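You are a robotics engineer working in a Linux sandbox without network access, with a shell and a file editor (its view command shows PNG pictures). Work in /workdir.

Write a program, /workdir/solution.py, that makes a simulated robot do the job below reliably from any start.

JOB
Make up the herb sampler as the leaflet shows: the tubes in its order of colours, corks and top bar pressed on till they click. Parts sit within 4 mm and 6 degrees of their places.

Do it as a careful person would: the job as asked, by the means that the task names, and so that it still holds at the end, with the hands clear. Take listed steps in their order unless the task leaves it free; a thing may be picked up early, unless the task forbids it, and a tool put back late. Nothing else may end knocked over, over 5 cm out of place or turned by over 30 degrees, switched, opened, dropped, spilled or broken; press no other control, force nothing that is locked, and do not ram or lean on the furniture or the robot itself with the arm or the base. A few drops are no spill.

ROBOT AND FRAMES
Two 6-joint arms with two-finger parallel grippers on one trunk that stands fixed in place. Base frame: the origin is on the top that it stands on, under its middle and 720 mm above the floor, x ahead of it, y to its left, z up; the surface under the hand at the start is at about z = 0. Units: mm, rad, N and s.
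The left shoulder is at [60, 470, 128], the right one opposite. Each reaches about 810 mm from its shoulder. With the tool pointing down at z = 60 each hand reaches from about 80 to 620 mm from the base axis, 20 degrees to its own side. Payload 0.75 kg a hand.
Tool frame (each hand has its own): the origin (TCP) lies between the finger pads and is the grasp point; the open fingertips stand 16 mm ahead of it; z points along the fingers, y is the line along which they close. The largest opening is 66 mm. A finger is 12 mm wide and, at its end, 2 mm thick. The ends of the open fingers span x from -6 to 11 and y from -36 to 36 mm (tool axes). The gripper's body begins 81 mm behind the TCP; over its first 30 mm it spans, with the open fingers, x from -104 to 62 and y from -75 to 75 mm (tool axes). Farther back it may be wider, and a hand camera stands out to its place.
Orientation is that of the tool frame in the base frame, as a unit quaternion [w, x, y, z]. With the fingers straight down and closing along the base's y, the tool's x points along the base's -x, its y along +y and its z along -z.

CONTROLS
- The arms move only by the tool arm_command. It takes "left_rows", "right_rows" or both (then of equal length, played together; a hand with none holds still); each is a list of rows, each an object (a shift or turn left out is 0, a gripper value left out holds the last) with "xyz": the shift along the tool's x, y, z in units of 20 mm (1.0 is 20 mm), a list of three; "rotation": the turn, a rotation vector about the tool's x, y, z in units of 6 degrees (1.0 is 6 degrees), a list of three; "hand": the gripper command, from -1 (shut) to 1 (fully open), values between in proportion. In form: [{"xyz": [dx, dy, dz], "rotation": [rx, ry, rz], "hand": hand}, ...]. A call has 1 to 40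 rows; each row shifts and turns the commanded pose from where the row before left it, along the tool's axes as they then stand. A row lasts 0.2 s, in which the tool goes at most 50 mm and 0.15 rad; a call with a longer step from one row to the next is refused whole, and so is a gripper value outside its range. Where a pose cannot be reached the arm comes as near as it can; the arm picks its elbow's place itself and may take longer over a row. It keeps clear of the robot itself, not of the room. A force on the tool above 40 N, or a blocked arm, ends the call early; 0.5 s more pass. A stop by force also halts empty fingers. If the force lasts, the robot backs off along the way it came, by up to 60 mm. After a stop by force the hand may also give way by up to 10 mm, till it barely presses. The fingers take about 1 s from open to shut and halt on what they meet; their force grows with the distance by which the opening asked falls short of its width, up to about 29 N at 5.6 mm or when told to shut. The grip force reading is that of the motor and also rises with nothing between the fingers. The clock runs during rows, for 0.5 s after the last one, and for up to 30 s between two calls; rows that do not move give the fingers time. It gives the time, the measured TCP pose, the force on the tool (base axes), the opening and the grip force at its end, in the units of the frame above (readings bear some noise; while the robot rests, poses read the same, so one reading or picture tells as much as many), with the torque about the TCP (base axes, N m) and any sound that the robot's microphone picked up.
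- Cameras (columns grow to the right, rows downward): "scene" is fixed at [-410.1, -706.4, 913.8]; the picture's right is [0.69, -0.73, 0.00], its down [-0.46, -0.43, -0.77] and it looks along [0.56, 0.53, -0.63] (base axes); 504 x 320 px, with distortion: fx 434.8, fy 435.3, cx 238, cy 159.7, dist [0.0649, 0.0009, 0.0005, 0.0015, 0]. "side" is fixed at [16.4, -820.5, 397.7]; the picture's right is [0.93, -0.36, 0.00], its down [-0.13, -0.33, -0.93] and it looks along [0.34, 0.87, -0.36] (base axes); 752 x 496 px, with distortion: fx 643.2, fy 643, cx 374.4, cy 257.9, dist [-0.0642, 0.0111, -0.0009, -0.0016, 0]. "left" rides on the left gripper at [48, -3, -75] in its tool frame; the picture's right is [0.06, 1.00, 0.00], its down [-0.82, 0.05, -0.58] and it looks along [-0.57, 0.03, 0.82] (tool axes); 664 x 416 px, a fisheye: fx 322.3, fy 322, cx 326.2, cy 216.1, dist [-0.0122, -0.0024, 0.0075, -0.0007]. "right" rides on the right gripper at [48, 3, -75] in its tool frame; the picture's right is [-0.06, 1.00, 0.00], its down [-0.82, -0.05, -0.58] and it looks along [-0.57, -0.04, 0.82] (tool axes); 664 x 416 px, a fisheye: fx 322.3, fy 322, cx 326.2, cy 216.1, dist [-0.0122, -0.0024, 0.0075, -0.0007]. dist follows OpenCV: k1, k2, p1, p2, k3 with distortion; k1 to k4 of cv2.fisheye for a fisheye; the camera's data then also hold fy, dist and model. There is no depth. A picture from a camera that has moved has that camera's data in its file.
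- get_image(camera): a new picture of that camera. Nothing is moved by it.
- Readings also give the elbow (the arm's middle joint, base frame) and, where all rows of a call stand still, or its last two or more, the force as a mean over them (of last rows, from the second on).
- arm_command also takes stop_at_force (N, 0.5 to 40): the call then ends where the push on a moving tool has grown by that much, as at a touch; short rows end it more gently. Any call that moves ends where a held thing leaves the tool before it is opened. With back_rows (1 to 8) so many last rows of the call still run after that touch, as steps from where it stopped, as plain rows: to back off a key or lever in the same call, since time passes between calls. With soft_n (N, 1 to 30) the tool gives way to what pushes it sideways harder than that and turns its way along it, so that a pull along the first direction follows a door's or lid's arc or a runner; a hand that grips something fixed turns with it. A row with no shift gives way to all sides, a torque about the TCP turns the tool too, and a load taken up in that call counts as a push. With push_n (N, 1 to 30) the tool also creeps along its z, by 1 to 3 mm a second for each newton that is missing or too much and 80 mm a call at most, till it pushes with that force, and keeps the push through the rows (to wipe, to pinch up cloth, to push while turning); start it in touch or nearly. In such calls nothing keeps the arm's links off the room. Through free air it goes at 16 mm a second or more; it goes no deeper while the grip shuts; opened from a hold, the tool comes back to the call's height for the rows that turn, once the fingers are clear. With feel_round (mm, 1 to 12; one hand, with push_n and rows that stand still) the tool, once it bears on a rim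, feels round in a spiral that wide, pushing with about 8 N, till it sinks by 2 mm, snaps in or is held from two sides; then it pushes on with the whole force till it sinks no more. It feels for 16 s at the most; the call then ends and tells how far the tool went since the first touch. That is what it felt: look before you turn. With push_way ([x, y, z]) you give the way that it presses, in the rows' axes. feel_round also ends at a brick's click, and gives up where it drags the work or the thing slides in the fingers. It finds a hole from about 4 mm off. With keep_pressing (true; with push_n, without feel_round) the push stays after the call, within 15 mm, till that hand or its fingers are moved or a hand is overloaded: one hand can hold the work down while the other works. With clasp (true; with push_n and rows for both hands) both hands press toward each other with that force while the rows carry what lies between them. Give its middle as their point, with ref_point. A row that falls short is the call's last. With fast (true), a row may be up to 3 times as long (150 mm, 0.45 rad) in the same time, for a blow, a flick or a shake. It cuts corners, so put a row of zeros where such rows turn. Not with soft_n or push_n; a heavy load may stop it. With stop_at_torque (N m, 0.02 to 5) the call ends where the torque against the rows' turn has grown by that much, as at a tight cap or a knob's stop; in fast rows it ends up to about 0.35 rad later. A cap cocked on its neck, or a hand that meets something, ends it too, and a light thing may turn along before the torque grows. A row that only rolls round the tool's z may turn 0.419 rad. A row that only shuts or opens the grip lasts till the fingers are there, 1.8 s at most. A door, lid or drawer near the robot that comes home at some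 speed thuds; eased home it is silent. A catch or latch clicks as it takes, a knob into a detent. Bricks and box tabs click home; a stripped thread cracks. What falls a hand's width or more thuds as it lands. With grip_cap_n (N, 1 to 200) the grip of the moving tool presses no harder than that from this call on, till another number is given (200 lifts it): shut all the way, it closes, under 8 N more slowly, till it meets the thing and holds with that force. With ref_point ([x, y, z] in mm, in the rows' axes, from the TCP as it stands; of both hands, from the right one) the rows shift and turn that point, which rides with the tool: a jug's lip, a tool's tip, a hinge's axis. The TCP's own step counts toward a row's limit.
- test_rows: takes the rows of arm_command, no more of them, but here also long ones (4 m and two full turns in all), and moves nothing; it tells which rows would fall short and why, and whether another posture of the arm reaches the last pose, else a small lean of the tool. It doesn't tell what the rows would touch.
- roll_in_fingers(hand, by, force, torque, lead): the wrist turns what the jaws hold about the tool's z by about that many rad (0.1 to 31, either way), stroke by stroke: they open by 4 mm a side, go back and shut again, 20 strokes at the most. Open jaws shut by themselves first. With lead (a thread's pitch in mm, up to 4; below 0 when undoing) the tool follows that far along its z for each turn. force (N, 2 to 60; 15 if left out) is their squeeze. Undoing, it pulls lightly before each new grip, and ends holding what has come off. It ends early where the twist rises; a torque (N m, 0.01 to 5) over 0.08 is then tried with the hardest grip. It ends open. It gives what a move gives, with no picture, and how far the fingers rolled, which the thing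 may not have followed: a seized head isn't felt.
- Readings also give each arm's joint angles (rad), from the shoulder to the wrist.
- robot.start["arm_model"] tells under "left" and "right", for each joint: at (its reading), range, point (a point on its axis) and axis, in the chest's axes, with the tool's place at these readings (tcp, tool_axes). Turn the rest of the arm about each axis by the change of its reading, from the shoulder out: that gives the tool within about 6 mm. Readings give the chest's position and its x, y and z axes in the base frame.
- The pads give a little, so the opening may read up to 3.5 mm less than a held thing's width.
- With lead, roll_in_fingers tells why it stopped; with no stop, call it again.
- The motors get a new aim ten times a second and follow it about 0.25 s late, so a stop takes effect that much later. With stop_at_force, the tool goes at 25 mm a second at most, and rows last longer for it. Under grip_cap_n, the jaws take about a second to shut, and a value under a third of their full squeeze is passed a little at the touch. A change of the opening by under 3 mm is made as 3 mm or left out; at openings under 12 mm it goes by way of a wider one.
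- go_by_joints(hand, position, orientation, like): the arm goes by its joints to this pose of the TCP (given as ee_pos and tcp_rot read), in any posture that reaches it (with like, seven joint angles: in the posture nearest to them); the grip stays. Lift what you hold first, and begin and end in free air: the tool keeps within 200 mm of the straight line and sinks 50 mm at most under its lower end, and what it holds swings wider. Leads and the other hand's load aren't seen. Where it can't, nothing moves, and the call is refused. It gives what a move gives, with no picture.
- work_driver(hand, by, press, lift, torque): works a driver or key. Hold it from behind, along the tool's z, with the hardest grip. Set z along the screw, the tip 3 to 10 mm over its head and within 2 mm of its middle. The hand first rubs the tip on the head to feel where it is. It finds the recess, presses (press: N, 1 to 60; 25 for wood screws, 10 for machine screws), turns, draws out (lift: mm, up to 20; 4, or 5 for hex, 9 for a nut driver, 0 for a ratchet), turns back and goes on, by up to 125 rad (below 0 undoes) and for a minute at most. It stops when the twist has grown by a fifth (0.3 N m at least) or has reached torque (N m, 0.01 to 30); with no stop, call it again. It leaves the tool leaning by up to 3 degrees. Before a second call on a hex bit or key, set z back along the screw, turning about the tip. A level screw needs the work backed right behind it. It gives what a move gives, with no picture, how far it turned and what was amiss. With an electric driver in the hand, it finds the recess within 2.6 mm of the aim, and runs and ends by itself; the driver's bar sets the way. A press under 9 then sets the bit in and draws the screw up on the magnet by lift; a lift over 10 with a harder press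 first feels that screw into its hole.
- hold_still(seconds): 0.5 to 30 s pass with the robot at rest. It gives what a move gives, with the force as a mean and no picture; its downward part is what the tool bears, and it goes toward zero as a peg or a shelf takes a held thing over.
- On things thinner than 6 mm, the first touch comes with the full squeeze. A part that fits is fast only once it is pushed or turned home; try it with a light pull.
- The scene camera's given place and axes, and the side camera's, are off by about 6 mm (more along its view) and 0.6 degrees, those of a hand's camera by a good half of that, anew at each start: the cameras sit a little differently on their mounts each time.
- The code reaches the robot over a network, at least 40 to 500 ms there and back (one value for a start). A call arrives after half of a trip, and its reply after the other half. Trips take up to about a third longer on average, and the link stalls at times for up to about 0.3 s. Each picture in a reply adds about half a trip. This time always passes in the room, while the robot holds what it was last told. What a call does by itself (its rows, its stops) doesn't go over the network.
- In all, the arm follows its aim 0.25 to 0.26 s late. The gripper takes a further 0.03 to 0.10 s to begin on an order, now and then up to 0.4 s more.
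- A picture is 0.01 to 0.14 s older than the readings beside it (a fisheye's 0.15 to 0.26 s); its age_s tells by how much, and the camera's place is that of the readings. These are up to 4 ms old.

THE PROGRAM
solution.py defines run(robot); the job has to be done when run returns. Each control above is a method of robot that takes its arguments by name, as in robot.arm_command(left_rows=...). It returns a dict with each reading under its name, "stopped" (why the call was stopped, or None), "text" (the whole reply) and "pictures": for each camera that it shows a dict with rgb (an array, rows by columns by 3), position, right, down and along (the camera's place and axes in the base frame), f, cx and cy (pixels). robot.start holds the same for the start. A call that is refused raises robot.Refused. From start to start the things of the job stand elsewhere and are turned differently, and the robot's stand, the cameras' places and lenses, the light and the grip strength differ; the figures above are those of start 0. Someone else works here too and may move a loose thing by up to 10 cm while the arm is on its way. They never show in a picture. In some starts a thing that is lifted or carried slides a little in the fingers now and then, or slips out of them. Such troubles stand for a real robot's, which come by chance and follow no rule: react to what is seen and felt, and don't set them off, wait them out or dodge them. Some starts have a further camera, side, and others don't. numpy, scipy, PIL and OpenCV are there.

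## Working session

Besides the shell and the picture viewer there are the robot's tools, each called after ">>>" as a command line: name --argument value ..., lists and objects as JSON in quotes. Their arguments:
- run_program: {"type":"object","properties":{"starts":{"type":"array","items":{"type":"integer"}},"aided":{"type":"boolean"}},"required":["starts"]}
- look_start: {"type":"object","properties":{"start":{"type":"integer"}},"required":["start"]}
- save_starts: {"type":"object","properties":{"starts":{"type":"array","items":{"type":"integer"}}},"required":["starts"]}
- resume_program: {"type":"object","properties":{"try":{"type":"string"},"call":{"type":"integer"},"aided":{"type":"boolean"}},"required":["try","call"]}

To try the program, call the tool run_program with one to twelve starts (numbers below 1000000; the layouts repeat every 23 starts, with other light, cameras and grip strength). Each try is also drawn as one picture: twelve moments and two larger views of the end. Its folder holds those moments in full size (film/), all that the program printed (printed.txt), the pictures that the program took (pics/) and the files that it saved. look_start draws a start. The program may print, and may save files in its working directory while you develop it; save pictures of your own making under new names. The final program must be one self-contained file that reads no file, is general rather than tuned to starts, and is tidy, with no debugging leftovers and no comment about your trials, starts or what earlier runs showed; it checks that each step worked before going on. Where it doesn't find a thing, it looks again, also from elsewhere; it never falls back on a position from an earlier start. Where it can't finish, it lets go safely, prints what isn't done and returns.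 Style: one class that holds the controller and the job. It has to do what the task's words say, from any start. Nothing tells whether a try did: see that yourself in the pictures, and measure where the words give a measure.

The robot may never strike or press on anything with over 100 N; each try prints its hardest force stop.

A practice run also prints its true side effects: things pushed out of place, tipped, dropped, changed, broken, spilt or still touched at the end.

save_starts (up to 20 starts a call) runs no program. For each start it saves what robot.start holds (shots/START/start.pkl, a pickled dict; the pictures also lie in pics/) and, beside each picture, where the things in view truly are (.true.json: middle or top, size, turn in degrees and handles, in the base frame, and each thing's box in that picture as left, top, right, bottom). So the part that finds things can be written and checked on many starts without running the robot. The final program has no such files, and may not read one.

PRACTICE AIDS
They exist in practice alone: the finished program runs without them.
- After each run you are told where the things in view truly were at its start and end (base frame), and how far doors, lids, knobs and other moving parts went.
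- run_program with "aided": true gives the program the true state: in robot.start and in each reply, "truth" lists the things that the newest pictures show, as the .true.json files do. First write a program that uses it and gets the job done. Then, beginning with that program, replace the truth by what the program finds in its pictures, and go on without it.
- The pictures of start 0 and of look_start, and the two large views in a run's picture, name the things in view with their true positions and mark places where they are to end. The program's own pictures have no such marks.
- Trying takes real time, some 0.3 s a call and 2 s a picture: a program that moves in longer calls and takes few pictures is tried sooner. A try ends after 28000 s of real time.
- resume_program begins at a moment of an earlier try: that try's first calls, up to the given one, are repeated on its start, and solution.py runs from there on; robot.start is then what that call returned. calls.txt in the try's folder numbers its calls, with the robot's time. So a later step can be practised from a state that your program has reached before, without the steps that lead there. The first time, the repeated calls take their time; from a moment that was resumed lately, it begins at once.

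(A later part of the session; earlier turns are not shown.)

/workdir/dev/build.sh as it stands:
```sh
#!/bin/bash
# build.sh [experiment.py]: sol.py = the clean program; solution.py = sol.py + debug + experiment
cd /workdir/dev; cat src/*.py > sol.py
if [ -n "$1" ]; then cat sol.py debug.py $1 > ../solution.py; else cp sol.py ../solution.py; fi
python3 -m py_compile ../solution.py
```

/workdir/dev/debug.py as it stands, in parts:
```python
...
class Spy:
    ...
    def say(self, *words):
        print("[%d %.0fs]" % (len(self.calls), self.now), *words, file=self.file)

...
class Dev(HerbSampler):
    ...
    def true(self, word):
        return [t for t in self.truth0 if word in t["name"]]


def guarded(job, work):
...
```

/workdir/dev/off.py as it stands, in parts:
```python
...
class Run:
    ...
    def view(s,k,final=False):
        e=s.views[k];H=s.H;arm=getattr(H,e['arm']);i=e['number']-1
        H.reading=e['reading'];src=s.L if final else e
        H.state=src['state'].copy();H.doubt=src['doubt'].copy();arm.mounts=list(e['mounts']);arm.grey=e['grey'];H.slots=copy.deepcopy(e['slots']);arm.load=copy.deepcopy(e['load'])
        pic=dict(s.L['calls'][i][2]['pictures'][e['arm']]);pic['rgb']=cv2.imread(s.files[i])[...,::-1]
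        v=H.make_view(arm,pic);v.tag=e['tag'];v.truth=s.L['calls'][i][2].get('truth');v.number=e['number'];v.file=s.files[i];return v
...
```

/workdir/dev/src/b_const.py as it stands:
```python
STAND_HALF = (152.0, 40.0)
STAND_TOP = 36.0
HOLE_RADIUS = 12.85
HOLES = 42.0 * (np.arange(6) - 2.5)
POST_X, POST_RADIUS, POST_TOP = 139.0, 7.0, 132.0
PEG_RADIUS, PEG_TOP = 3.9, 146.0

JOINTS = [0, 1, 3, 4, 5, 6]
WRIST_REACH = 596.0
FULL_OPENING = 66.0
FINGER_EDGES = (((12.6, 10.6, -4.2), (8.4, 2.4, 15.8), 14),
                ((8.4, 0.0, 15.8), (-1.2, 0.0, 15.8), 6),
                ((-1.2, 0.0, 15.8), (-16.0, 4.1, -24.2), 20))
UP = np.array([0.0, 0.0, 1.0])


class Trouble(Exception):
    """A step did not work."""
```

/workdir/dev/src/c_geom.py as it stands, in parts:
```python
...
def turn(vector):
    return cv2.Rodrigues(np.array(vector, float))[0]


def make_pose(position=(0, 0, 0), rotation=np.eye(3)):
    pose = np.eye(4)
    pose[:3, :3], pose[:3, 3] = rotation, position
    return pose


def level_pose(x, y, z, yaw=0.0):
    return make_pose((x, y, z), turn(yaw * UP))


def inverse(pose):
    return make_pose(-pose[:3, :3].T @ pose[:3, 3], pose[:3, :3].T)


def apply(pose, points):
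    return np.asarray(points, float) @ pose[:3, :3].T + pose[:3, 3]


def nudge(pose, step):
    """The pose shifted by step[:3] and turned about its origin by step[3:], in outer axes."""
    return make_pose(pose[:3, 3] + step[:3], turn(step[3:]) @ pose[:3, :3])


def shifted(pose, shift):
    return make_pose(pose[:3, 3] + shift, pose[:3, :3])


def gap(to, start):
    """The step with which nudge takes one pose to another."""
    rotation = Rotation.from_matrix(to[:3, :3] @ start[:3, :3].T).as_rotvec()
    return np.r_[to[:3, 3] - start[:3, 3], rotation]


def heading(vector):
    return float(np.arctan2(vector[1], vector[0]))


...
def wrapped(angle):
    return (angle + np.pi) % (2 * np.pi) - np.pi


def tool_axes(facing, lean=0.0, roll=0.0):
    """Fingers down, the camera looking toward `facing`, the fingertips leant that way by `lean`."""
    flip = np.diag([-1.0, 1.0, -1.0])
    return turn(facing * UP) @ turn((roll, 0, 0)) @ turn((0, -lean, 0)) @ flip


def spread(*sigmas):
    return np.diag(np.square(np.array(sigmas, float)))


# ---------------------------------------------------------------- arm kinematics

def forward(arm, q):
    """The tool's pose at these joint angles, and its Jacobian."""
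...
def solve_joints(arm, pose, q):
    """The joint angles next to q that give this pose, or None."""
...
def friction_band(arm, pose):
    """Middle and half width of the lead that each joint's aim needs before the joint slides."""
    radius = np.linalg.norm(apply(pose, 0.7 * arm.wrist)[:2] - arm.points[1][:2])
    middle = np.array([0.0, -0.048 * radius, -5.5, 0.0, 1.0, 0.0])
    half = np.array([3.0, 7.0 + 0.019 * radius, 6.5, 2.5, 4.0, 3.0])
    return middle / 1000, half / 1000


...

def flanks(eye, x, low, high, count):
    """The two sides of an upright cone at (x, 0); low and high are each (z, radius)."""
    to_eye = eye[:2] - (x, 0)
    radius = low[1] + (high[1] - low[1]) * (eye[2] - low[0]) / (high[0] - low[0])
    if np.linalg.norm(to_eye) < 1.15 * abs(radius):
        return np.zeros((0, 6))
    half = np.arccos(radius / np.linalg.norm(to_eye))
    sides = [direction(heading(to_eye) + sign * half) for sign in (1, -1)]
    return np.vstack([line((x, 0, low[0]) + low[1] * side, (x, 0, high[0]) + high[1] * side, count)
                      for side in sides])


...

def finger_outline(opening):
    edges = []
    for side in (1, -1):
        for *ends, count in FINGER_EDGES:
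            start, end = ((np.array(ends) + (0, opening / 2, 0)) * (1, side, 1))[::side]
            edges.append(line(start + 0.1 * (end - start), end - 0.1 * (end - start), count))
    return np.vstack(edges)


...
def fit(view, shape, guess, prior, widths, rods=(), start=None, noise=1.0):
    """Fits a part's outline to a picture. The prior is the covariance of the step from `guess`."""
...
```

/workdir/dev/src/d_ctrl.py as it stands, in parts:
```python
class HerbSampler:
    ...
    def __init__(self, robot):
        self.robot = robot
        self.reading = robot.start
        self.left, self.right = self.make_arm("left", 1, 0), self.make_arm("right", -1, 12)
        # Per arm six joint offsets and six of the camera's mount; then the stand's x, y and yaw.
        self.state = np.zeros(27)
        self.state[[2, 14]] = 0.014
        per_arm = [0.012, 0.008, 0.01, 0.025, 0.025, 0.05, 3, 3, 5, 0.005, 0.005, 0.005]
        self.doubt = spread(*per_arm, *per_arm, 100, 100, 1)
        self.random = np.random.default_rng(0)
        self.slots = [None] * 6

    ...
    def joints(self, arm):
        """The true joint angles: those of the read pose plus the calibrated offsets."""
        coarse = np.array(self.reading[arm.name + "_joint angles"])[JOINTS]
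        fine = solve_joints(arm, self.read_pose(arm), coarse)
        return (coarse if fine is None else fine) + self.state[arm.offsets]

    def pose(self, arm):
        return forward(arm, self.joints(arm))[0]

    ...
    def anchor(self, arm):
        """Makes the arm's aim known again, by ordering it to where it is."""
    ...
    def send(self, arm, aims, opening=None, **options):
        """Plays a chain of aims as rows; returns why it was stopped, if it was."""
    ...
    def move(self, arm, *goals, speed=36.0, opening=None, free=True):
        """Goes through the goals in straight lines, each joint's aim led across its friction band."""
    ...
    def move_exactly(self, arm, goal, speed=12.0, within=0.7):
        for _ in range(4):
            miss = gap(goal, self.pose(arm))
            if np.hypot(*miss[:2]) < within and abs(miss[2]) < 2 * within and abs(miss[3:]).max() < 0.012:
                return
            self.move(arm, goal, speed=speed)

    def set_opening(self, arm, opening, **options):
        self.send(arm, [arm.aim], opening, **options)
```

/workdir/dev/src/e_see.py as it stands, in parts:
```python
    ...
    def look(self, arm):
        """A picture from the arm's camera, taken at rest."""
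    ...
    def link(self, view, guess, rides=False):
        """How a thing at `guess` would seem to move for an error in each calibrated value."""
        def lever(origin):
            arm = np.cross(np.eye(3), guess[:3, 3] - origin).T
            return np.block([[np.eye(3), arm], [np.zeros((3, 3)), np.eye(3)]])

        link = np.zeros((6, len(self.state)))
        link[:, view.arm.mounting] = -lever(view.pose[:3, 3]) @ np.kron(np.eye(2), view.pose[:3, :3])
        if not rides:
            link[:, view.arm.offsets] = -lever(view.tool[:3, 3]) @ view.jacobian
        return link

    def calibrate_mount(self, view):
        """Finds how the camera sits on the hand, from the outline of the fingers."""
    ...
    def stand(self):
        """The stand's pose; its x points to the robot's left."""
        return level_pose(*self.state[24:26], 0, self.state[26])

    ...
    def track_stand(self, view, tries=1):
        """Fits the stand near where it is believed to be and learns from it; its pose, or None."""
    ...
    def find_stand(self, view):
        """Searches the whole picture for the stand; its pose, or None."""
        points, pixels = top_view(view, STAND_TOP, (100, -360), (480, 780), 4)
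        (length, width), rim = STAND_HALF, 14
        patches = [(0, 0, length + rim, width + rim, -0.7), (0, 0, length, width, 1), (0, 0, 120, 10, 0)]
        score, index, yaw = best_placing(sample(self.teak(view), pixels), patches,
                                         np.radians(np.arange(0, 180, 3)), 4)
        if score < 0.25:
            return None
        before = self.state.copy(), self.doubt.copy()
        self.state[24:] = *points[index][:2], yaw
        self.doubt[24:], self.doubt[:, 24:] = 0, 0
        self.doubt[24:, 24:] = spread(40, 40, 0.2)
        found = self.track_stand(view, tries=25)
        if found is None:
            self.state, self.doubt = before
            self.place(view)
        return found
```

View /tmp/a.png

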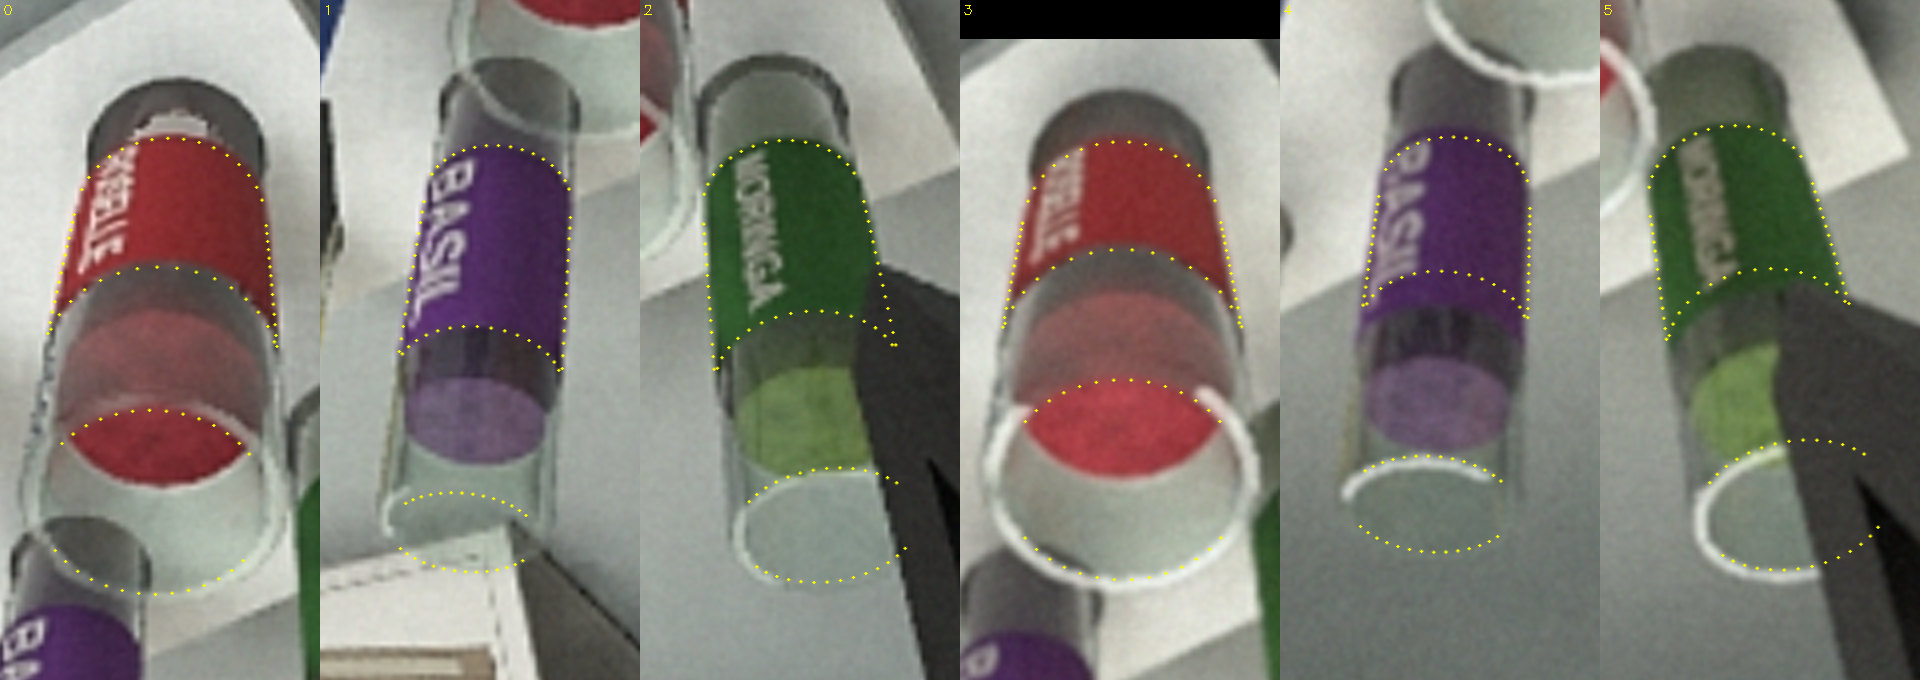

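```bash
cd /workdir/dev; python3 - <<'EOF'
import re
p='src/c_geom.py';s=open(p).read()
s=s.replace('''def flanks(eye, x, low, high, count):''','''def arc(middle, z, radius, span, count):
    """Part of a level ring about the z axis, `span` to either side of the heading `middle`."""
    angles = middle + np.linspace(-span, span, count)
    cos, sin, zero = np.cos(angles), np.sin(angles), np.zeros(count)
    return np.c_[radius * cos, radius * sin, zero + z, -sin, cos, zero]


def flanks(eye, x, low, high, count):''')
s=s.replace('''def finger_outline(opening):''','''def tube_outline(eye):
    near, (low, high) = heading(eye), SLEEVE
    return np.vstack([flanks(eye, 0, (low + 2, SLEEVE_RADIUS), (high - 2, SLEEVE_RADIUS), 14),
                      arc(near, low, SLEEVE_RADIUS, 1.2, 16), arc(near, high, SLEEVE_RADIUS, 1.2, 16),
                      arc(near, TUBE_LENGTH, TUBE_BORE, 0.9, 12)])


def finger_outline(opening):''')
s=s.replace('''# ---------------------------------------------------------------- arm kinematics''','''def lever(origin, point):
    """Turns a step about `origin` into the same step about `point`."""
    return np.block([[np.eye(3), np.cross(np.eye(3), point - origin).T], [np.zeros((3, 3)), np.eye(3)]])


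def play(pose, frame, *sigmas):
    """The covariance of a part's step when it has this much play in the axes of `frame`."""
    link = lever(frame[:3, 3], pose[:3, 3]) @ np.kron(np.eye(2), frame[:3, :3])
    return link @ spread(*sigmas) @ link.T


# ---------------------------------------------------------------- arm kinematics''')
open(p,'w').write(s)
p='src/b_const.py';s=open(p).read()
s=s.replace('''
JOINTS =''','''TUBE_LENGTH, TUBE_BORE, TUBE_SEAT = 110.0, 10.7, 6.0
SLEEVE, SLEEVE_RADIUS = (44.0, 84.0), 12.7

STIFFNESS = np.array([43.0, 265.0, 227.0, 10.0, 37.0, 10.4]) * 1000
JOINTS =''')
open(p,'w').write(s)
p='src/e_see.py';s=open(p).read()
a=s.index('        def lever(origin):');b=s.index('        link = np.zeros((6, len(self.state)))')
s=s[:a]+s[b:]
s=s.replace('-lever(view.pose[:3, 3]) @','-lever(view.pose[:3, 3], guess[:3, 3]) @').replace('-lever(view.tool[:3, 3]) @','-lever(view.tool[:3, 3], guess[:3, 3]) @')
s=s.replace('''        before = self.state.copy(), self.doubt.copy()
        self.state[24:] = *points[index][:2], yaw
        self.doubt[24:], self.doubt[:, 24:] = 0, 0
        self.doubt[24:, 24:] = spread(40, 40, 0.2)
''','''        before = self.state.copy(), self.doubt.copy()
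        yaw = self.state[26] + wrapped(2 * (yaw - self.state[26])) / 2
        if np.linalg.norm((np.r_[points[index][:2], yaw] - self.state[24:]) * (1, 1, 150)) > 45:
            self.state[24:] = *points[index][:2], yaw
            self.doubt[24:], self.doubt[:, 24:] = 0, 0
            self.doubt[24:, 24:] = spread(40, 40, 0.2)
''')
open(p,'w').write(s)
p='src/d_ctrl.py';s=open(p).read()
s=s.replace("self.state[[2, 14]] = 0.014","self.state[[2, 14, 26]] = 0.014, 0.014, np.pi / 2")
open(p,'w').write(s)
EOF
cat > e5.py <<'EOF'

rad = np.radians
def go(H, arm, p, facing, lean=0, tag=None, opening=None, track=False):
    H.move(arm, make_pose(p, tool_axes(rad(facing), rad(lean))), opening=opening)
    if tag: return snap(H, arm, tag, track)
def snap(H, arm, tag, track=False):
    H.tag = tag; v = H.look(arm)
    if track:
        b = H.stand(); v.stand = S = H.track_stand(v, tries=5)
        H.say('  stand', tag, None if S is None else gap(S, b)[:3].round(1), H.state[24:].round(2))
    return v
def startup(H):
    L, R = H.left, H.right
    for arm in (L, R): H.anchor(arm)
    go(H, L, (300, 300, 260), -20)
    for arm, s in ((R, -1), (L, 1)):
        v = go(H, arm, (240, s * 90, 250), 0, tag='stand0')
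        H.say('mount', H.calibrate_mount(v), H.find_stand(v) is not None, H.state[24:].round(2))
        go(H, arm, (300, s * 130, 220), -s * 50, tag='stand1', track=True)
        go(H, arm, (230, s * 80, 190), -s * 10, 15, tag='stand2', track=True)
        go(H, arm, (280, s * 260, 230), -s * 30, 0, tag='stand3', track=True)
def state(H, arm, tag, goal=None):
    q = H.joints(arm); qa = solve_joints(arm, arm.aim, q - H.state[arm.offsets]) + H.state[arm.offsets]
    J = forward(arm, q)[1]; mid, half = friction_band(arm, H.pose(arm))
    F = np.linalg.solve(J.T, STIFFNESS * (qa - q - mid))
    r = H.reading; extra = ''
    if goal is not None:
        m = gap(H.pose(arm), goal); extra = 'off %s %s' % (m[:3].round(1), np.degrees(m[3:]).round(1))
    H.say(tag, extra, 'Fm', F[:3].round(1), 'Fr', r[arm.name + '_force'], 'op', r[arm.name + '_opening'], r[arm.name + '_grasp_force'], r.get('sound', ''))
def in_hand(H, arm, tag):
    v = snap(H, arm, tag, True); g = v.tool @ arm.load.pose
    f = fit(v, tube_outline, g, play(g, v.tool, 1.5, .7, 3, .02, .05, .001), (8, 5, 3, 2))
    d = gap(f.pose, g); arm.load.pose = inverse(v.tool) @ f.pose
    H.say('  in hand', f.hits, round(f.share, 2), (d[:3] @ v.tool[:3, :3]).round(1), np.degrees(d[3:] @ v.tool[:3, :3]).round(1))
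    return v
def experiment(H):
    L, R = H.left, H.right
    startup(H)
    go(H, R, (230, -130, 200), 80, 30)
    for f in (-90, -20, 20):
        go(H, L, (250, 130, 190), f); snap(H, R, 'hand')
    go(H, R, (210, -110, 130), 75, 15)
    S = H.stand(); along = H.state[26] - np.pi
    for name, slot, lean, errs in (('roselle', 3, 10, [(0, 0), (1.5, 0), (0, 1.5), (-3, 0), (0, -3), (5, 0), (0, 5)]), ('turmeric', 1, 25, [(0, 0)])):
        c = np.array(H.true(name)[0]['centre']); f = heading(c - L.points[1]); A = tool_axes(f, rad(lean))
        grip = lambda T: make_pose(apply(T, (0, 0, TUBE_LENGTH - 8)) - A @ (2.5, 0, 4), A)
        T = level_pose(c[0], c[1], TUBE_SEAT)
        pre = shifted(grip(T), -A[:, 2] * 50)
        H.move(L, shifted(H.pose(L), (0, 0, 245 - H.pose(L)[2, 3])), shifted(pre, (0, 0, 60)), pre, opening=44)
        v = snap(H, L, 'tube_pre ' + name)
        best = max((fit(v, tube_outline, T, spread(8, 8, 2.5, .01, .01, .001), (8, 5, 3, 2), start=nudge(T, H.random.normal(size=6) * [5, 5, 1, 0, 0, 0])) for _ in range(25)), key=lambda f: f.hits)
        H.say('tube', best.hits, best.share, gap(best.pose, T).round(2)); T = make_pose(apply(best.pose, (0, 0, 90)) - 90 * UP)
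        H.move(L, grip(T), speed=15); H.move_exactly(L, grip(T)); state(H, L, 'at tube', grip(T))
        snap(H, L, 'tube_around')
        H.set_opening(L, 0); state(H, L, 'shut', grip(T))
        L.load = SimpleNamespace(pose=inverse(H.pose(L)) @ T, ends=[(0, 0, 10), (0, 0, 105)], radius=14.5)
        up = shifted(grip(T), (0, 0, 130)); H.move(L, shifted(grip(T), (0, 0, 25)), speed=10); H.move(L, up); state(H, L, 'lifted', up)
        in_hand(H, L, 'held_up')
        def tool_for(x, y, z):
            here = H.pose(L) @ L.load.pose; axis = here[:3, 2]; Rr = turn(np.cross(axis, UP)) @ H.pose(L)[:3, :3]
            Rr = turn(UP * wrapped(along + rad(15) + np.pi / 2 - heading(Rr[:, 1]))) @ Rr
            return make_pose(apply(H.stand(), (x, y, z)) - Rr @ L.load.pose[:3, 3], Rr)
        x = HOLES[slot]
        H.move(L, tool_for(150, 60, 130), tool_for(60, 50, 130), tool_for(x, 48, 50)); in_hand(H, L, 'held_lane'); snap(H, R, 'watch', True)
        for ex, ey in errs:
            H.move(L, tool_for(x, 0, 44), speed=15); in_hand(H, L, 'held_hover')
            g = tool_for(x + ex, ey, 41); H.move_exactly(L, g); state(H, L, 'hover %s %s' % (ex, ey), g)
            if (ex, ey) == (0, 0): snap(H, R, 'watch_hover', True)
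            for dz in (10, 18):
                g2 = shifted(g, (0, 0, -dz)); H.move(L, g2, speed=4, free=False); state(H, L, '   down %d' % dz, g2)
            if (ex, ey) == (0, 0): snap(H, R, 'watch_in', True)
            H.move(L, shifted(H.pose(L), (0, 0, 22)), speed=8, free=False)
        H.move(L, tool_for(x, 0, 44), speed=15); in_hand(H, L, 'held_hover')
        g = tool_for(x, 0, 41); H.move_exactly(L, g)
        for dz in (12, 25, 33, 40):
            g2 = shifted(g, (0, 0, -dz)); H.move(L, g2, speed=5, free=False); state(H, L, '   down %d' % dz, g2)
        H.move(L, H.pose(L), free=False); H.set_opening(L, 40); L.load = None; H.slots[slot] = name; state(H, L, 'open')
        H.move(L, shifted(H.pose(L), -H.pose(L)[:3, 2] * 50), speed=15); snap(H, L, 'placed', True); snap(H, R, 'watch_placed', True)
        H.move(L, shifted(H.pose(L), (0, 60, 40)))
    go(H, L, (300, 300, 260), -20)
    p = apply(H.stand(), (-84, 26, STAND_TOP + 15.8)); A = tool_axes(H.state[26], 0)
    H.move(R, make_pose(p + (-20, 0, 130), A), make_pose(p + (0, 0, 8), A), opening=0); snap(H, R, 'press', True)
    g = make_pose(p - (0, 0, 3), A); H.move(R, g, speed=4, free=False); state(H, R, 'touch', g)
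    g = H.pose(R); q = H.joints(R); J = forward(R, q)[1]
    for F in (5, 10, 15, 20, 25, 30, 15, 0):
        mid, half = friction_band(R, g)
        aim = forward(R, q - H.state[R.offsets] + mid + J.T @ [0, 0, -F, 0, 0, 0] / STIFFNESS)[0]
        if H.send(R, [nudge(R.aim, gap(aim, R.aim) / 2), aim, aim, aim]): H.say(H.reading['text'][:300]); break
        state(H, R, 'press %d' % F, g); H.say('      ', H.reading['right_wrist_torque'], gap(aim, g)[:3].round(1))
    H.say(H.reading['text']); H.say(H.reading.keys())
    H.move(R, shifted(g, (0, 0, 30)), free=False)


def run(robot):
    H = Dev(robot)
    guarded(H, lambda: experiment(H))
EOF
./build.sh e5.py
```

```text
(no output)
```

>>> run_program --starts '[0,5]' --aided true

```text
start 0: the program ran to its end; ended at 187 s after 123 calls; force stops 1, the hardest at 40 N; side effects: tube turmeric is still touched; picture: runs/008_start0/film.png
truly, at the start (base frame, mm): teak tube stand middle [313.0, -10.0, 73.0], turned 88.0 degrees; moringa tube middle [370.0, 336.0, 61.0], turned -84.0 degrees; roselle tube middle [310.0, 330.0, 61.0], turned -84.0 degrees; lemongrass tube middle [381.0, 220.0, 61.0], turned -84.0 degrees; blue pea tube middle [316.0, 272.0, 61.0], turned -84.0 degrees; turmeric tube middle [322.0, 214.0, 61.0], turned -84.0 degrees; basil tube middle [376.0, 278.0, 61.0], turned -84.0 degrees; cork middle [290.0, -252.0, 18.0], turned 151.0 degrees; cork middle [286.0, -308.0, 18.0], turned -117.0 degrees; cork middle [337.0, -383.0, 18.0], turned 120.0 degrees; cork middle [413.0, -268.0, 13.0], turned -95.0 degrees; cork middle [367.0, -323.0, 18.0], turned 90.0 degrees; cork middle [388.0, -386.0, 18.0], turned -179.0 degrees; top bar middle [446.0, -20.0,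 8.0], turned 96.0 degrees; filling block middle [346.0, 275.0, 13.0], turned -84.0 degrees; small parts board middle [337.0, -323.0, 3.0], turned -90.0 degrees
truly, at the end (base frame, mm): teak tube stand middle [313.0, -10.0, 73.0], turned 88.0 degrees; moringa tube middle [370.0, 336.0, 61.0], turned -84.0 degrees; roselle tube middle [316.0, -35.0, 52.0], turned -179.0 degrees; lemongrass tube middle [381.0, 220.0, 61.0], turned -84.0 degrees; blue pea tube middle [316.0, 272.0, 61.0], turned -84.0 degrees; turmeric tube middle [273.0, -37.0, 130.0], turned -118.0 degrees; basil tube middle [376.0, 278.0, 61.0], turned -84.0 degrees; cork middle [290.0, -252.0, 18.0], turned 151.0 degrees; cork middle [286.0, -308.0, 18.0], turned -117.0 degrees; cork middle [337.0, -383.0, 18.0], turned 120.0 degrees; cork middle [413.0, -268.0, 13.0], turned -95.0 degrees; cork middle [367.0, -323.0, 18.0], turned 90.0 degrees; cork middle [388.0, -386.0, 18.0], turned -179.0 degrees; top bar middle [446.0, -20.0, 8.0], turned 96.0 degrees; small parts board middle [337.0, -323.0, 3.0], turned -90.0 degrees; sampler leaflet middle [623.0, -20.0, 133.0], turned -90.0 degrees
130), tool_for(x, 48, 50)); in_hand(H, L, 'held_lane'); snap(H, R, 'watch', True)
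    ~~~~~~^^^^^^^^^^^^^^^^^^^^^^^^^^^^^^^^^^^^^^^^^^^^^^^^^^^^^^^^^^^^^^^^^^^^^^^
  File "solution.py", line 483, in move
    raise Trouble(f"the {arm.name} arm was stopped: {stopped}")
<run_path>.Trouble: the left arm was stopped: stopped in row 13 (right hand): the force on the tool passed its limit at 40 N (the readings are from after the stop) (hand on the other arm); the commanded pose is now the measured one

start 5: the program ran to its end; ended at 241 s after 152 calls; force stops 0; side effects: tube turmeric is still touched; picture: runs/008_start5/film.png
truly, at the start (base frame, mm): teak tube stand middle [329.0, 44.0, 73.0], turned -102.0 degrees; moringa tube middle [365.0, 409.0, 61.0], turned -71.0 degrees; roselle tube middle [308.0, 390.0, 61.0], turned -71.0 degrees; lemongrass tube middle [402.0, 299.0, 61.0], turned -71.0 degrees; blue pea tube middle [327.0, 335.0, 61.0], turned -71.0 degrees; turmeric tube middle [345.0, 280.0, 61.0], turned -71.0 degrees; basil tube middle [384.0, 354.0, 61.0], turned -71.0 degrees; cork middle [326.0, -238.0, 18.0], turned -174.0 degrees; cork middle [426.0, -195.0, 14.0], turned 94.0 degrees; cork middle [372.0, -259.0, 18.0], turned 165.0 degrees; cork middle [367.0, -145.0, 13.0], turned 175.0 degrees; cork middle [293.0, -142.0, 13.0], turned 5.0 degrees; cork middle [379.0, -349.0, 13.0], turned -6.0 degrees; top bar middle [447.0, 20.0, 8.0], turned -86.0 degrees; small parts board middle [347.0, -248.0, 3.0], turned -93.0 degrees; filling block middle [355.0, 344.0, 13.0], turned -71.0 degrees
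truly, at the end (base frame, mm): teak tube stand middle [329.0, 44.0, 73.0], turned -102.0 degrees; moringa tube middle [365.0, 409.0, 61.0], turned -71.0 degrees; roselle tube middle [411.0, 4.0, 12.0], turned 173.0 degrees; lemongrass tube middle [402.0, 299.0, 61.0], turned -71.0 degrees; blue pea tube middle [327.0, 335.0, 61.0], turned -71.0 degrees; turmeric tube middle [318.0, -17.0, 65.0], turned -136.0 degrees; basil tube middle [384.0, 354.0, 61.0], turned -71.0 degrees; cork middle [326.0, -238.0, 18.0], turned -174.0 degrees; cork middle [426.0, -195.0, 14.0], turned 94.0 degrees; cork middle [372.0, -259.0, 18.0], turned 165.0 degrees; cork middle [367.0, -145.0, 13.0], turned 175.0 degrees; cork middle [293.0, -142.0, 13.0], turned 5.0 degrees; cork middle [379.0, -349.0, 13.0], turned -6.0 degrees; top bar middle [448.0, 20.0, 8.0], turned -86.0 degrees; small parts board middle [347.0, -248.0, 3.0], turned -93.0 degrees; filling block middle [355.0, 344.0, 13.0], turned -71.0 degrees
```

```bash
cd /workdir; cut -c1-170 runs/008_start0/log.txt | head -70; echo; cut -c1-170 runs/008_start5/log.txt | grep -v '  stand' | head -80
```

```text
[5 6s] mount False True [310.94  -9.77   1.5 ]
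[7 10s]   stand stand1 [-8.3  4.7  0.1] [302.63  -5.11   1.52]
[9 13s]   stand stand2 [-2.1 -2.6  0.1] [300.69  -7.51   1.54]
[11 16s]   stand stand3 None [300.69  -7.51   1.54]
[13 18s] mount True True [309.34 -14.42   1.52]
[15 22s]   stand stand1 [-1.1  0.3  0.1] [308.29 -14.09   1.53]
[17 25s]   stand stand2 [ 0.7 -0.6  0.1] [309.05 -14.78   1.53]
[19 28s]   stand stand3 None [309.05 -14.78   1.53]
[29 47s] tube 69 0.9583333333333334 [ 0.1  -4.8  -1.96 -0.   -0.    0.  ]
[31 51s] at tube off [0.3 0.2 0.3] [ 0.1 -0.2  0.2] Fm [ 2.7 -1.3 -0.5] Fr [2.8, 0.2, -1.1] op 44.0 0.2 
[33 52s] shut off [ 0.  -0.2  0.3] [-0.1  0.   0.3] Fm [ 1.8 -1.1 -0.7] Fr [1.4, -1.3, 0.4] op 24.0 29.6 
[35 56s] lifted off [-1.4  0.8  0.2] [-0.1  0.  -0.1] Fm [ 7.4 -4.9  3.6] Fr [-4.2, 1.5, -4.9] op 24.0 28.9 
[36 56s]   stand held_up [0.5 0.3 0.2] [309.43 -14.41   1.53]
[36 56s]   in hand 63 0.88 [0.6 0.1 0.2] [-0.1  0.3  0. ]
[38 60s]   stand held_lane [0.4 0.4 0.2] [309.75 -14.25   1.53]
[38 60s]   in hand 64 0.9 [-0.   0.1 -0.1] [ 0.  -0.1  0. ]
[39 60s]   stand watch [ 1.9  1.1 -0.3] [311.57 -13.14   1.53]
[41 63s]   stand held_hover [0.  0.2 0.2] [311.76 -13.05   1.53]
[41 63s]   in hand 63 0.88 [-0. -0. -0.] [-0.1 -0.  -0. ]
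[43 66s] hover 0 0 off [ 0.  -0.2  0.5] [-0.1  0.1  0.2] Fm [ 3.5 -6.3  1. ] Fr [3.8, -7.3, 3.0] op 24.0 29.0 
[44 66s]   stand watch_hover [ 0.1  0.1 -0.1] [311.85 -12.99   1.53]
[45 68s]    down 10 off [-0.4  1.2 -3.7] [ 0.4  0.1 -0.3] Fm [  9.3 -16.6   7.1] Fr [0.0, -0.5, -0.8] op 24.0 28.5 
[46 70s]    down 18 off [-0.5  1.3 -1.9] [0.2 0.2 0. ] Fm [  9.4 -16.9   5.4] Fr [-3.2, 5.1, -3.7] op 24.0 29.4 
[47 70s]   stand watch_in [ 0.2  0.  -0. ] [311.93 -12.97   1.53]
[50 73s]   stand held_hover [ 0.5 -0.3  0.4] [312.23 -13.21   1.53]
[50 73s]   in hand 60 0.85 [-1.4  0.1  0.5] [-0.  -0.8  0. ]
[51 75s] hover 1.5 0 off [-0.1  0.3  0.7] [-0.1  0.1 -0.1] Fm [  6.  -10.9   2.4] Fr [1.2, -2.7, 1.0] op 24.0 29.2 
[52 77s]    down 10 off [-0.6  0.  -1.9] [ 0.2  0.2 -0. ] Fm [ 4.7 -8.3  3.1] Fr [-4.0, 6.0, -5.0] op 24.0 29.1 
[53 79s]    down 18 off [-0.7  0.4 -2.5] [0.2 0.2 0. ] Fm [  8.  -14.2   5.3] Fr [-5.6, 8.2, -6.1] op 24.0 29.0 
[56 82s]   stand held_hover [ 0.4 -0.6  0.4] [312.45 -13.59   1.53]
[56 82s]   in hand 63 0.89 [-1.5  0.1  0.6] [-0.  -0.8 -0. ]
[60 89s] hover 0 1.5 off [ 0.1 -1.  -0.1] [-0.  0. -0.] Fm [-1.8  3.1 -1. ] Fr [1.9, -3.7, 0.6] op 24.0 29.3 
[61 91s]    down 10 off [-0.1  0.6  2.2] [-0.2 -0.3  0. ] Fm [ 12.3 -21.8   5.9] Fr [3.2, -6.3, 3.6] op 24.0 28.8 
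[62 92s]    down 18 off [ 0.2  1.  -1. ] [0.1 0.  0.1] Fm [  7.9 -14.3   5.1] Fr [0.0, 2.0, -2.1] op 24.0 29.3 
[65 96s]   stand held_hover [-0.1  0.   0.1] [312.46 -13.61   1.53]
[65 96s]   in hand 63 0.89 [-1.5  0.2  0.3] [-0.1 -0.9  0. ]
[69 103s] hover -3 0 off [-0.3  0.9 -2.6] [0.2 0.  0.1] Fm [ 14.6 -26.   11.2] Fr [-3.6, 6.4, -5.1] op 24.0 29.1 
[70 105s]    down 10 off [ 0.4  1.8 -1.9] [0.1 0.3 0.3] Fm [ 15.5 -27.9  10.8] Fr [-5.7, 11.5, -6.6] op 24.0 29.2 
[71 106s]    down 18 off [-0.   1.2 -0.2] [0.2 0.  0.1] Fm [  9.5 -17.1   5.4] Fr [-1.9, 4.7, -2.5] op 24.0 29.2 
[74 110s]   stand held_hover [-0.3 -0.1  0.1] [312.37 -13.68   1.53]
[74 110s]   in hand 61 0.86 [ 1.6 -0.1 -0.2] [ 0.1  1.  -0. ]
[78 116s] hover 0 -3 off [-0.1 -0.1  0. ] [-0.1  0.1  0. ] Fm [  7.7 -13.7   5.5] Fr [4.4, -9.6, 3.0] op 24.0 29.6 
[79 118s]    down 10 off [-1.8  0.5 -0.4] [0.1 0.3 0. ] Fm [ 10.1 -17.5   6.2] Fr [-1.9, 2.3, -2.7] op 24.0 29.6 
[80 120s]    down 18 off [-1.8 -0.2  1.1] [ 0.1  0.2 -0. ] Fm [ 4.8 -8.2  1.7] Fr [-1.2, 0.6, 0.0] op 24.0 29.7 
[83 124s]   stand held_hover [-0.   0.3 -0. ] [312.42 -13.58   1.53]
[83 124s]   in hand 62 0.87 [ 0.2 -0.1  0.1] [ 0.1  0.1 -0. ]
[84 125s] hover 5 0 off [-0.4 -0.6 -0.6] [-0.  -0.1  0. ] Fm [  7.2 -12.3   5.7] Fr [2.4, -4.4, 0.2] op 24.0 28.9 
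[85 127s]    down 10 off [-0.  -1.4  4.8] [-0.6 -0.2  0.1] Fm [ 5.5 -9.5  0.7] Fr [3.2, -6.8, 4.7] op 24.0 29.1 
[86 130s]    down 18 off [ 0.1 -3.2 12.2] [-1.7 -0.8  0.1] Fm [ 12.1 -20.7  -0.2] Fr [3.2, -8.4, 9.0] op 24.0 28.9 
[89 133s]   stand held_hover [ 0.4 -0.7  0.5] [312.64 -13.92   1.53]
[89 133s]   in hand 38 0.53 [5.2 0.5 1.2] [-0.3  3.4  0. ]
[91 136s] hover 0 5 off [ 0.4 -0.4  0.3] [-0.  -0.   0.2] Fm [  5.7 -10.    4.4] Fr [4.6, -7.1, 1.4] op 24.0 28.8 
[92 138s]    down 10 off [-0.5  0.3  2.4] [-0.2  0.1 -0.2] Fm [  9.9 -17.8   4.9] Fr [-3.3, 6.2, -3.0] op 24.0 29.2 
[93 140s]    down 18 off [ 0.4 -2.3 10.2] [-1.2 -0.6  0. ] Fm [  7.9 -13.6  -1.6] Fr [2.9, -6.2, 7.4] op 24.0 28.9 
[96 144s]   stand held_hover [-0.3  0.6 -0.2] [312.54 -13.68   1.53]
[96 144s]   in hand 40 0.56 [2.3 0.2 0.9] [-0.   1.8  0. ]
[101 152s]    down 12 off [ 0.4 -1.3  2.6] [-0.4 -0.3 -0. ] Fm [  8.1 -13.7   4. ] Fr [7.2, -11.9, 8.0] op 24.0 29.5 
[102 154s]    down 25 off [ 1.  -3.8 14.9] [-2.  -1.  -0.1] Fm [ 12.3 -20.8  -2.2] Fr [3.1, -6.5, 8.7] op 24.0 29.1 
[103 157s]    down 33 off [ 1.7 -5.3 22.4] [-3.1 -1.4  0.1] Fm [ 18.1 -30.6  -4. ] Fr [4.4, -7.4, 13.0] op 24.0 29.1 
[104 160s]    down 40 off [ 1.  -8.  28.8] [-3.9 -1.8 -0.1] Fm [ 18.6 -31.1  -8.1] Fr [3.7, -9.5, 16.2] op 24.0 28.9 
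[106 163s] open  Fm [ 10.5 -18.2   6.8] Fr [2.5, -4.9, 3.7] op 40.0 0.1 
[108 165s]   stand placed [ 0.2  0.3 -0.1] [312.63 -13.51   1.53]
[109 165s]   stand watch_placed [-0.1 -0.1 -0.1] [312.59 -13.57   1.53]
[112 170s] tube 68 0.9444444444444444 [ 1.03 -2.3  -3.33  0.   -0.    0.  ]
[117 179s] at tube off [-0.1  0.2  0.2] [0.  0.1 0. ] Fm [ 6.4 -7.3  0.8] Fr [-0.1, 1.1, -2.2] op 44.0 0.0 
[119 180s] shut off [-0.1  0.2  0.3] [-0.1  0.1  0. ] Fm [ 6.6 -8.1  0.8] Fr [2.0, -1.4, 1.3] op 24.0 28.7 
[121 184s] lifted off [-1.   0.5  0.5] [ 0.1 -0.  -0.1] Fm [ 9.  -9.3  6. ] Fr [-4.0, 3.0, -5.8] op 24.0 28.8 
[122 184s]   stand held_up [-0.9 -0.2 -0.1] [312.07 -13.72   1.53]
[122 184s]   in hand 66 0.92 [ 0.7  0.2 -0.2] [ 0.1  0.1 -0. ]
[123 187s] STOPPED arm_command stopped in row 13 (right hand): the force on the tool passed its limit at 40 N (the readings are from after the stop) (hand on the other ar

[5 6s] mount True True [330.31  46.55   1.34]
[13 19s] mount True True [332.88  45.17   1.36]
[29 48s] tube 69 0.9583333333333334 [-1.82  2.31 -3.19  0.   -0.    0.  ]
[31 52s] at tube off [-0.5  0.4 -0. ] [0.  0.3 0. ] Fm [-0.4 -0.1 -1.9] Fr [-2.1, 0.7, -2.3] op 44.0 0.0 
[33 53s] shut off [0.6 0.4 0.2] [-0.  -0.1  0.1] Fm [ 0.1 -0.2 -1.1] Fr [-0.2, 1.3, -0.6] op 24.0 32.9 
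[35 58s] lifted off [-0.5  0.9 -0.8] [0.2 0.  0.1] Fm [ 5.  -1.5  3.2] Fr [-1.1, -1.5, -2.4] op 24.0 33.0 
[36 58s]   in hand 62 0.87 [0.5 0.1 1.2] [ 0.3  0.2 -0. ]
[38 62s]   in hand 60 0.85 [ 0.3 -0.1 -0.2] [ 0.1  0.1 -0. ]
[41 65s]   in hand 55 0.77 [ 0.  -0.  -0.6] [-0.1 -0.1 -0. ]
[43 68s] hover 0 0 off [0.  0.2 0.4] [-0.   0.  -0.3] Fm [ 0.6 -1.4 -0.8] Fr [-4.1, 6.0, -4.6] op 24.0 33.1 
[45 71s]    down 10 off [-0.1 -0.3  1.1] [-0.   0.1  0.2] Fm [-2.   2.7 -3. ] Fr [3.2, -4.4, 1.8] op 24.0 33.2 
[46 73s]    down 18 off [ 0.1 -0.  -0.1] [ 0.1 -0.   0.1] Fm [ 0.1 -0.3 -0.7] Fr [-1.8, 3.9, -3.0] op 24.0 33.2 
[50 77s]   in hand 56 0.79 [0.1 0.1 0.1] [-0.1  0.   0. ]
[54 83s] hover 1.5 0 off [-0.5 -0.1 -0.4] [ 0.2  0.  -0.1] Fm [-2.5  3.3 -0.9] Fr [0.3, -0.2, -1.6] op 24.0 32.8 
[55 85s]    down 10 off [-0.8 -0.4  0.7] [ 0.2  0.  -0.2] Fm [-4.4  6.  -2.8] Fr [-4.5, 6.1, -5.3] op 24.0 32.7 
[56 87s]    down 18 off [-0.5 -0.5  0.2] [-0.1  0.1 -0. ] Fm [-1.9  2.4 -0.6] Fr [5.6, -5.9, 1.1] op 24.0 33.0 
[59 91s]   in hand 60 0.85 [0.2 0.1 0.7] [-0.1  0.3  0. ]
[60 93s] hover 0 1.5 off [-0.5  0.1 -0.5] [ 0.1 -0.2 -0. ] Fm [ 3.7 -4.6  2.5] Fr [4.9, -6.0, 2.1] op 24.0 33.5 
[61 95s]    down 10 off [0.9 0.9 0.3] [-0.1  0.1 -0.1] Fm [ 0.2 -1.2  0.3] Fr [-2.3, 3.9, -3.3] op 24.0 33.0 
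[62 97s]    down 18 off [0.5 1.4 0.9] [-0.1 -0.1 -0.1] Fm [ 5.2 -7.8  2. ] Fr [-2.3, 3.8, -3.2] op 24.0 33.4 
[65 100s]   in hand 58 0.82 [-0.1 -0.1 -0.4] [ 0.1 -0.1 -0. ]
[66 102s] hover -3 0 off [ 0.1 -0.4 -0.1] [ 0.2 -0.   0.3] Fm [-3.8  5.6 -1.9] Fr [1.7, -3.7, 0.5] op 24.0 33.3 
[67 104s]    down 10 off [1.8 0.5 3.3] [-0.3 -0.   0.3] Fm [-3.4  3.7 -4. ] Fr [4.1, -3.9, 5.8] op 24.0 32.9 
[68 106s]    down 18 off [-0.  -0.6  1. ] [-0.1 -0.3 -0.2] Fm [ 0.   0.2 -0.5] Fr [2.4, -2.7, -1.1] op 24.0 32.9 
[71 110s]   in hand 61 0.86 [ 4.4 -0.6 -1.6] [ 0.3  2.5 -0. ]
[72 112s] hover 0 -3 off [ 0.2  0.3 -0.3] [ 0.   0.  -0.1] Fm [ 0.5 -0.9  0.8] Fr [1.9, -3.2, 0.3] op 24.0 32.6 
[73 114s]    down 10 off [-1.4 -2.5  3.7] [-0.4  0.  -0. ] Fm [-3.9  5.8 -4.7] Fr [1.4, -2.8, 3.1] op 24.0 32.6 
[74 116s]    down 18 off [-1.1 -1.7  2.5] [-0.3  0.2 -0. ] Fm [-4.2  5.8 -3.7] Fr [1.9, -3.7, 0.0] op 24.0 33.4 
[77 120s]   in hand 62 0.87 [ 3.5 -1.  -1.3] [ 0.7  2.1 -0. ]
[78 122s] hover 5 0 off [ 0.2  0.5 -0.4] [ 0.2  0.2 -0.1] Fm [-4.1  4.7 -1.5] Fr [1.0, -1.2, -2.4] op 24.0 33.5 
[79 124s]    down 10 off [ 0.3 -4.1  5.7] [-0.9 -0.4 -0.1] Fm [-8.2 11.1 -7.3] Fr [6.6, -9.3, 9.9] op 24.0 32.8 
[80 126s]    down 18 off [ 0.  -5.6 13.4] [-2.1 -0.9  0.1] Fm [ 3.2 -3.5 -7.8] Fr [0.5, -4.1, 8.1] op 24.0 33.0 
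[83 130s]   in hand 40 0.56 [ 0.4  0.9 -2.5] [-0.7 -0.4  0. ]
[87 136s] hover 0 5 off [0.2 0.2 0.1] [-0.  -0.1  0. ] Fm [ 0.8 -1.2  0.8] Fr [1.9, -2.0, -0.1] op 24.0 32.3 
[88 138s]    down 10 off [ 1.1 -3.2  8.1] [-1.3 -0.2  0.3] Fm [-3.4  4.2 -7. ] Fr [0.6, -1.5, 5.1] op 24.0 32.4 
[89 141s]    down 18 off [ 1.9 -5.9 15.2] [-2.2 -1.2  0.1] Fm [ -1.4   2.3 -11.2] Fr [1.9, -3.0, 9.0] op 24.0 33.1 
[92 145s]   in hand 40 0.56 [0.2 1.5 0.9] [-0.7  0.2 -0. ]
[94 149s]    down 12 off [-0.1 -5.2  7.7] [-1.2 -0.5 -0.2] Fm [-6.8  9.5 -7.8] Fr [0.7, -1.8, 3.7] op 24.0 32.7 
[95 151s]    down 25 off [ 0.4 -8.7 19.7] [-2.8 -1.2 -0.2] Fm [ -3.2   4.8 -15.1] Fr [5.3, -11.6, 15.1] op 24.0 32.6 
[96 154s]    down 33 off [ -1.3 -11.9  26.3] [-4.  -1.6 -0.2] Fm [  4.5  -4.6 -16.3] Fr [3.7, -11.6, 15.9] op 23.8 33.3 
[97 157s]    down 40 off [ -2.  -13.9  32. ] [-4.8 -2.1 -0.2] Fm [ 11.7 -13.5 -17.6] Fr [5.9, -15.3, 20.5] op 23.8 32.7 
[99 160s] open  Fm [ 0.5 -1.   0.3] Fr [1.8, -2.8, 1.0] op 39.8 0.0 
[105 168s] tube 70 0.9722222222222222 [-0.79  2.42 -3.38  0.    0.   -0.  ]
[106 170s] at tube off [ 0.1 -0.5  0.6] [-0.2 -0.1 -0.1] Fm [ 2.3 -2.3  0.5] Fr [0.1, -1.1, -3.8] op 43.8 0.0 
[108 172s] shut off [-0.  -0.2  0.7] [-0.  -0.1 -0.2] Fm [ 1.7 -2.  -0.4] Fr [-1.8, 2.1, 0.0] op 24.0 33.1 
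[110 176s] lifted off [ 0.5  0.4 -0.3] [-0.2  0.1 -0.1] Fm [ 1.  -2.5  2.6] Fr [-0.3, 1.4, -3.1] op 24.0 33.7 
[111 176s]   in hand 61 0.85 [ 0.9 -0.5 -0.2] [ 0.3  0.7 -0. ]
[113 181s]   in hand 62 0.86 [-0.1  0.6 -1.2] [-0.4 -0.6  0. ]
[116 184s]   in hand 63 0.88 [-0.2 -0.5 -0.5] [ 0.2 -0.3 -0. ]
[120 190s] hover 0 0 off [ 0.9  0.2 -0.2] [-0.  -0.3  0.1] Fm [ 1.9 -3.3  2.3] Fr [-0.1, 1.1, -1.4] op 24.0 32.8 
[122 192s]    down 10 off [ 0.5 -2.1  4.2] [-0.5  0.   0.3] Fm [-8.  12.7 -5.8] Fr [5.0, -7.5, 5.5] op 24.0 33.2 
[123 195s]    down 18 off [-0.2 -2.   2. ] [-0.3  0.1  0.1] Fm [-7.3 11.5 -3.6] Fr [-1.6, 1.5, -2.2] op 24.0 33.3 
[127 199s]   in hand 66 0.92 [ 2.8 -0.1 -1.6] [ 0.1  1.8 -0. ]
[130 204s]    down 12 off [0.  0.3 0.3] [ 0.1 -0.1  0.1] Fm [-0.9  1.4 -0.1] Fr [-1.0, 1.8, -2.2] op 24.0 33.5 
[131 206s]    down 25 off [ 0.4 -0.1 -0.5] [0.2 0.1 0. ] Fm [-6.7 10.  -1.6] Fr [1.7, -1.7, -0.2] op 24.0 33.2 
[132 208s]    down 33 off [ 0.3 -0.1  0.4] [0.  0.2 0.2] Fm [-4.1  6.  -1. ] Fr [-0.2, 1.3, -1.3] op 24.0 32.9 
[133 210s]    down 40 off [ 0.6 -1.9  7.1] [-0.6  0.   0.4] Fm [-6.   9.2 -6.6] Fr [4.5, -5.5, 8.4] op 24.0 32.8 
[135 212s] open  Fm [-2.4  3.3 -0.8] Fr [-3.6, 5.7, -2.9] op 40.0 0.0 
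[143 228s] touch off [-2.4  2.6  5.7] [ 0.7 -0.1  0.4] Fm [ 4.6  8.2 -4.2] Fr [-7.7, -10.0, 0.2] op 0.0 25.7 
[144 229s] press 5 off [-1.8  0.7 -0.9] [ 0.  -0.   0.4] Fm [ 1.8  3.  -3.7] Fr [1.4, 6.4, 4.3] op 0.0 25.0 
[144 229s]        [-0.19, -0.16, 0.07] [ 3.1 -6.3 11.2]
[145 230s] press 10 off [-2.7 -0.  -1.5] [-0.2  0.3  0.3] Fm [ 1.7  2.7 -8.6] Fr [0.6, 4.4, 9.6] op 0.0 25.4 
[145 230s]        [-0.25, 0.0, 0.08] [ 2.  -8.5  4.9]
[146 232s] press 15 off [-2.7 -0.1 -1.5] [-0.1  0.2  0.3] Fm [  4.    7.3 -12.9] Fr [4.5, 11.5, 14.8] op 0.0 25.0 
[146 232s]        [-0.24, 0.06, 0.04] [  0.9 -10.8  -1.5]
[147 233s] press 20 off [-2.8 -0.1 -1.4] [-0.1  0.1  0.3] Fm [  6.1  11.4 -17.4] Fr [2.1, 7.3, 17.2] op 0.0 25.2 
[147 233s]        [-0.19, 0.03, 0.02] [ -0.3 -13.3  -7.7]
[148 235s] press 25 off [-2.8 -0.1 -1.4] [-0.1  0.1  0.3] Fm [  6.1  11.4 -22.4] Fr [3.4, 9.4, 20.5] op 0.0 25.8 
[148 235s]        [-0.15, -0.06, 0.03] [ -1.5 -15.7 -13.9]
[149 236s] press 30 off [-2.8 -0.2 -1.4] [-0.1  0.1  0.3] Fm [  6.6  12.3 -27.3] Fr [7.5, 14.7, 28.8] op 0.0 25.5 
[149 236s]        [-0.27, 0.08, 0.03] [ -2.8 -18.3 -20.1]
[150 237s] press 15 off [-2.8 -0.2 -1.5] [-0.1  0.1  0.3] Fm [  6.6  12.4 -12.2] Fr [1.9, 7.6, 13.2] op 0.0 25.1 
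[150 237s]        [-0.27, -0.07, 0.05] [  0.9 -10.8  -1.5]
[151 239s] press 0 off [-2.7 -0.7 -0.7] [-0.2  0.1  0.3] Fm [ 5.4 10.   1.6] Fr [-5.5, -7.7, -2.4] op 0.0 25.9 
[151 239s]        [0.12, -0.02, 0.01] [ 4.1 -4.1 17.7]
[151 239s] time_s: 238.8
left_ee_pos: [299.8, 296.9, 266.0]
left_tcp_rot: [0.007, 0.175, 0.985, -0.006]
left_force: [-0.7, -0.1, 0.1]
left_mean force: [0.02, 0.85, -0.21]
```

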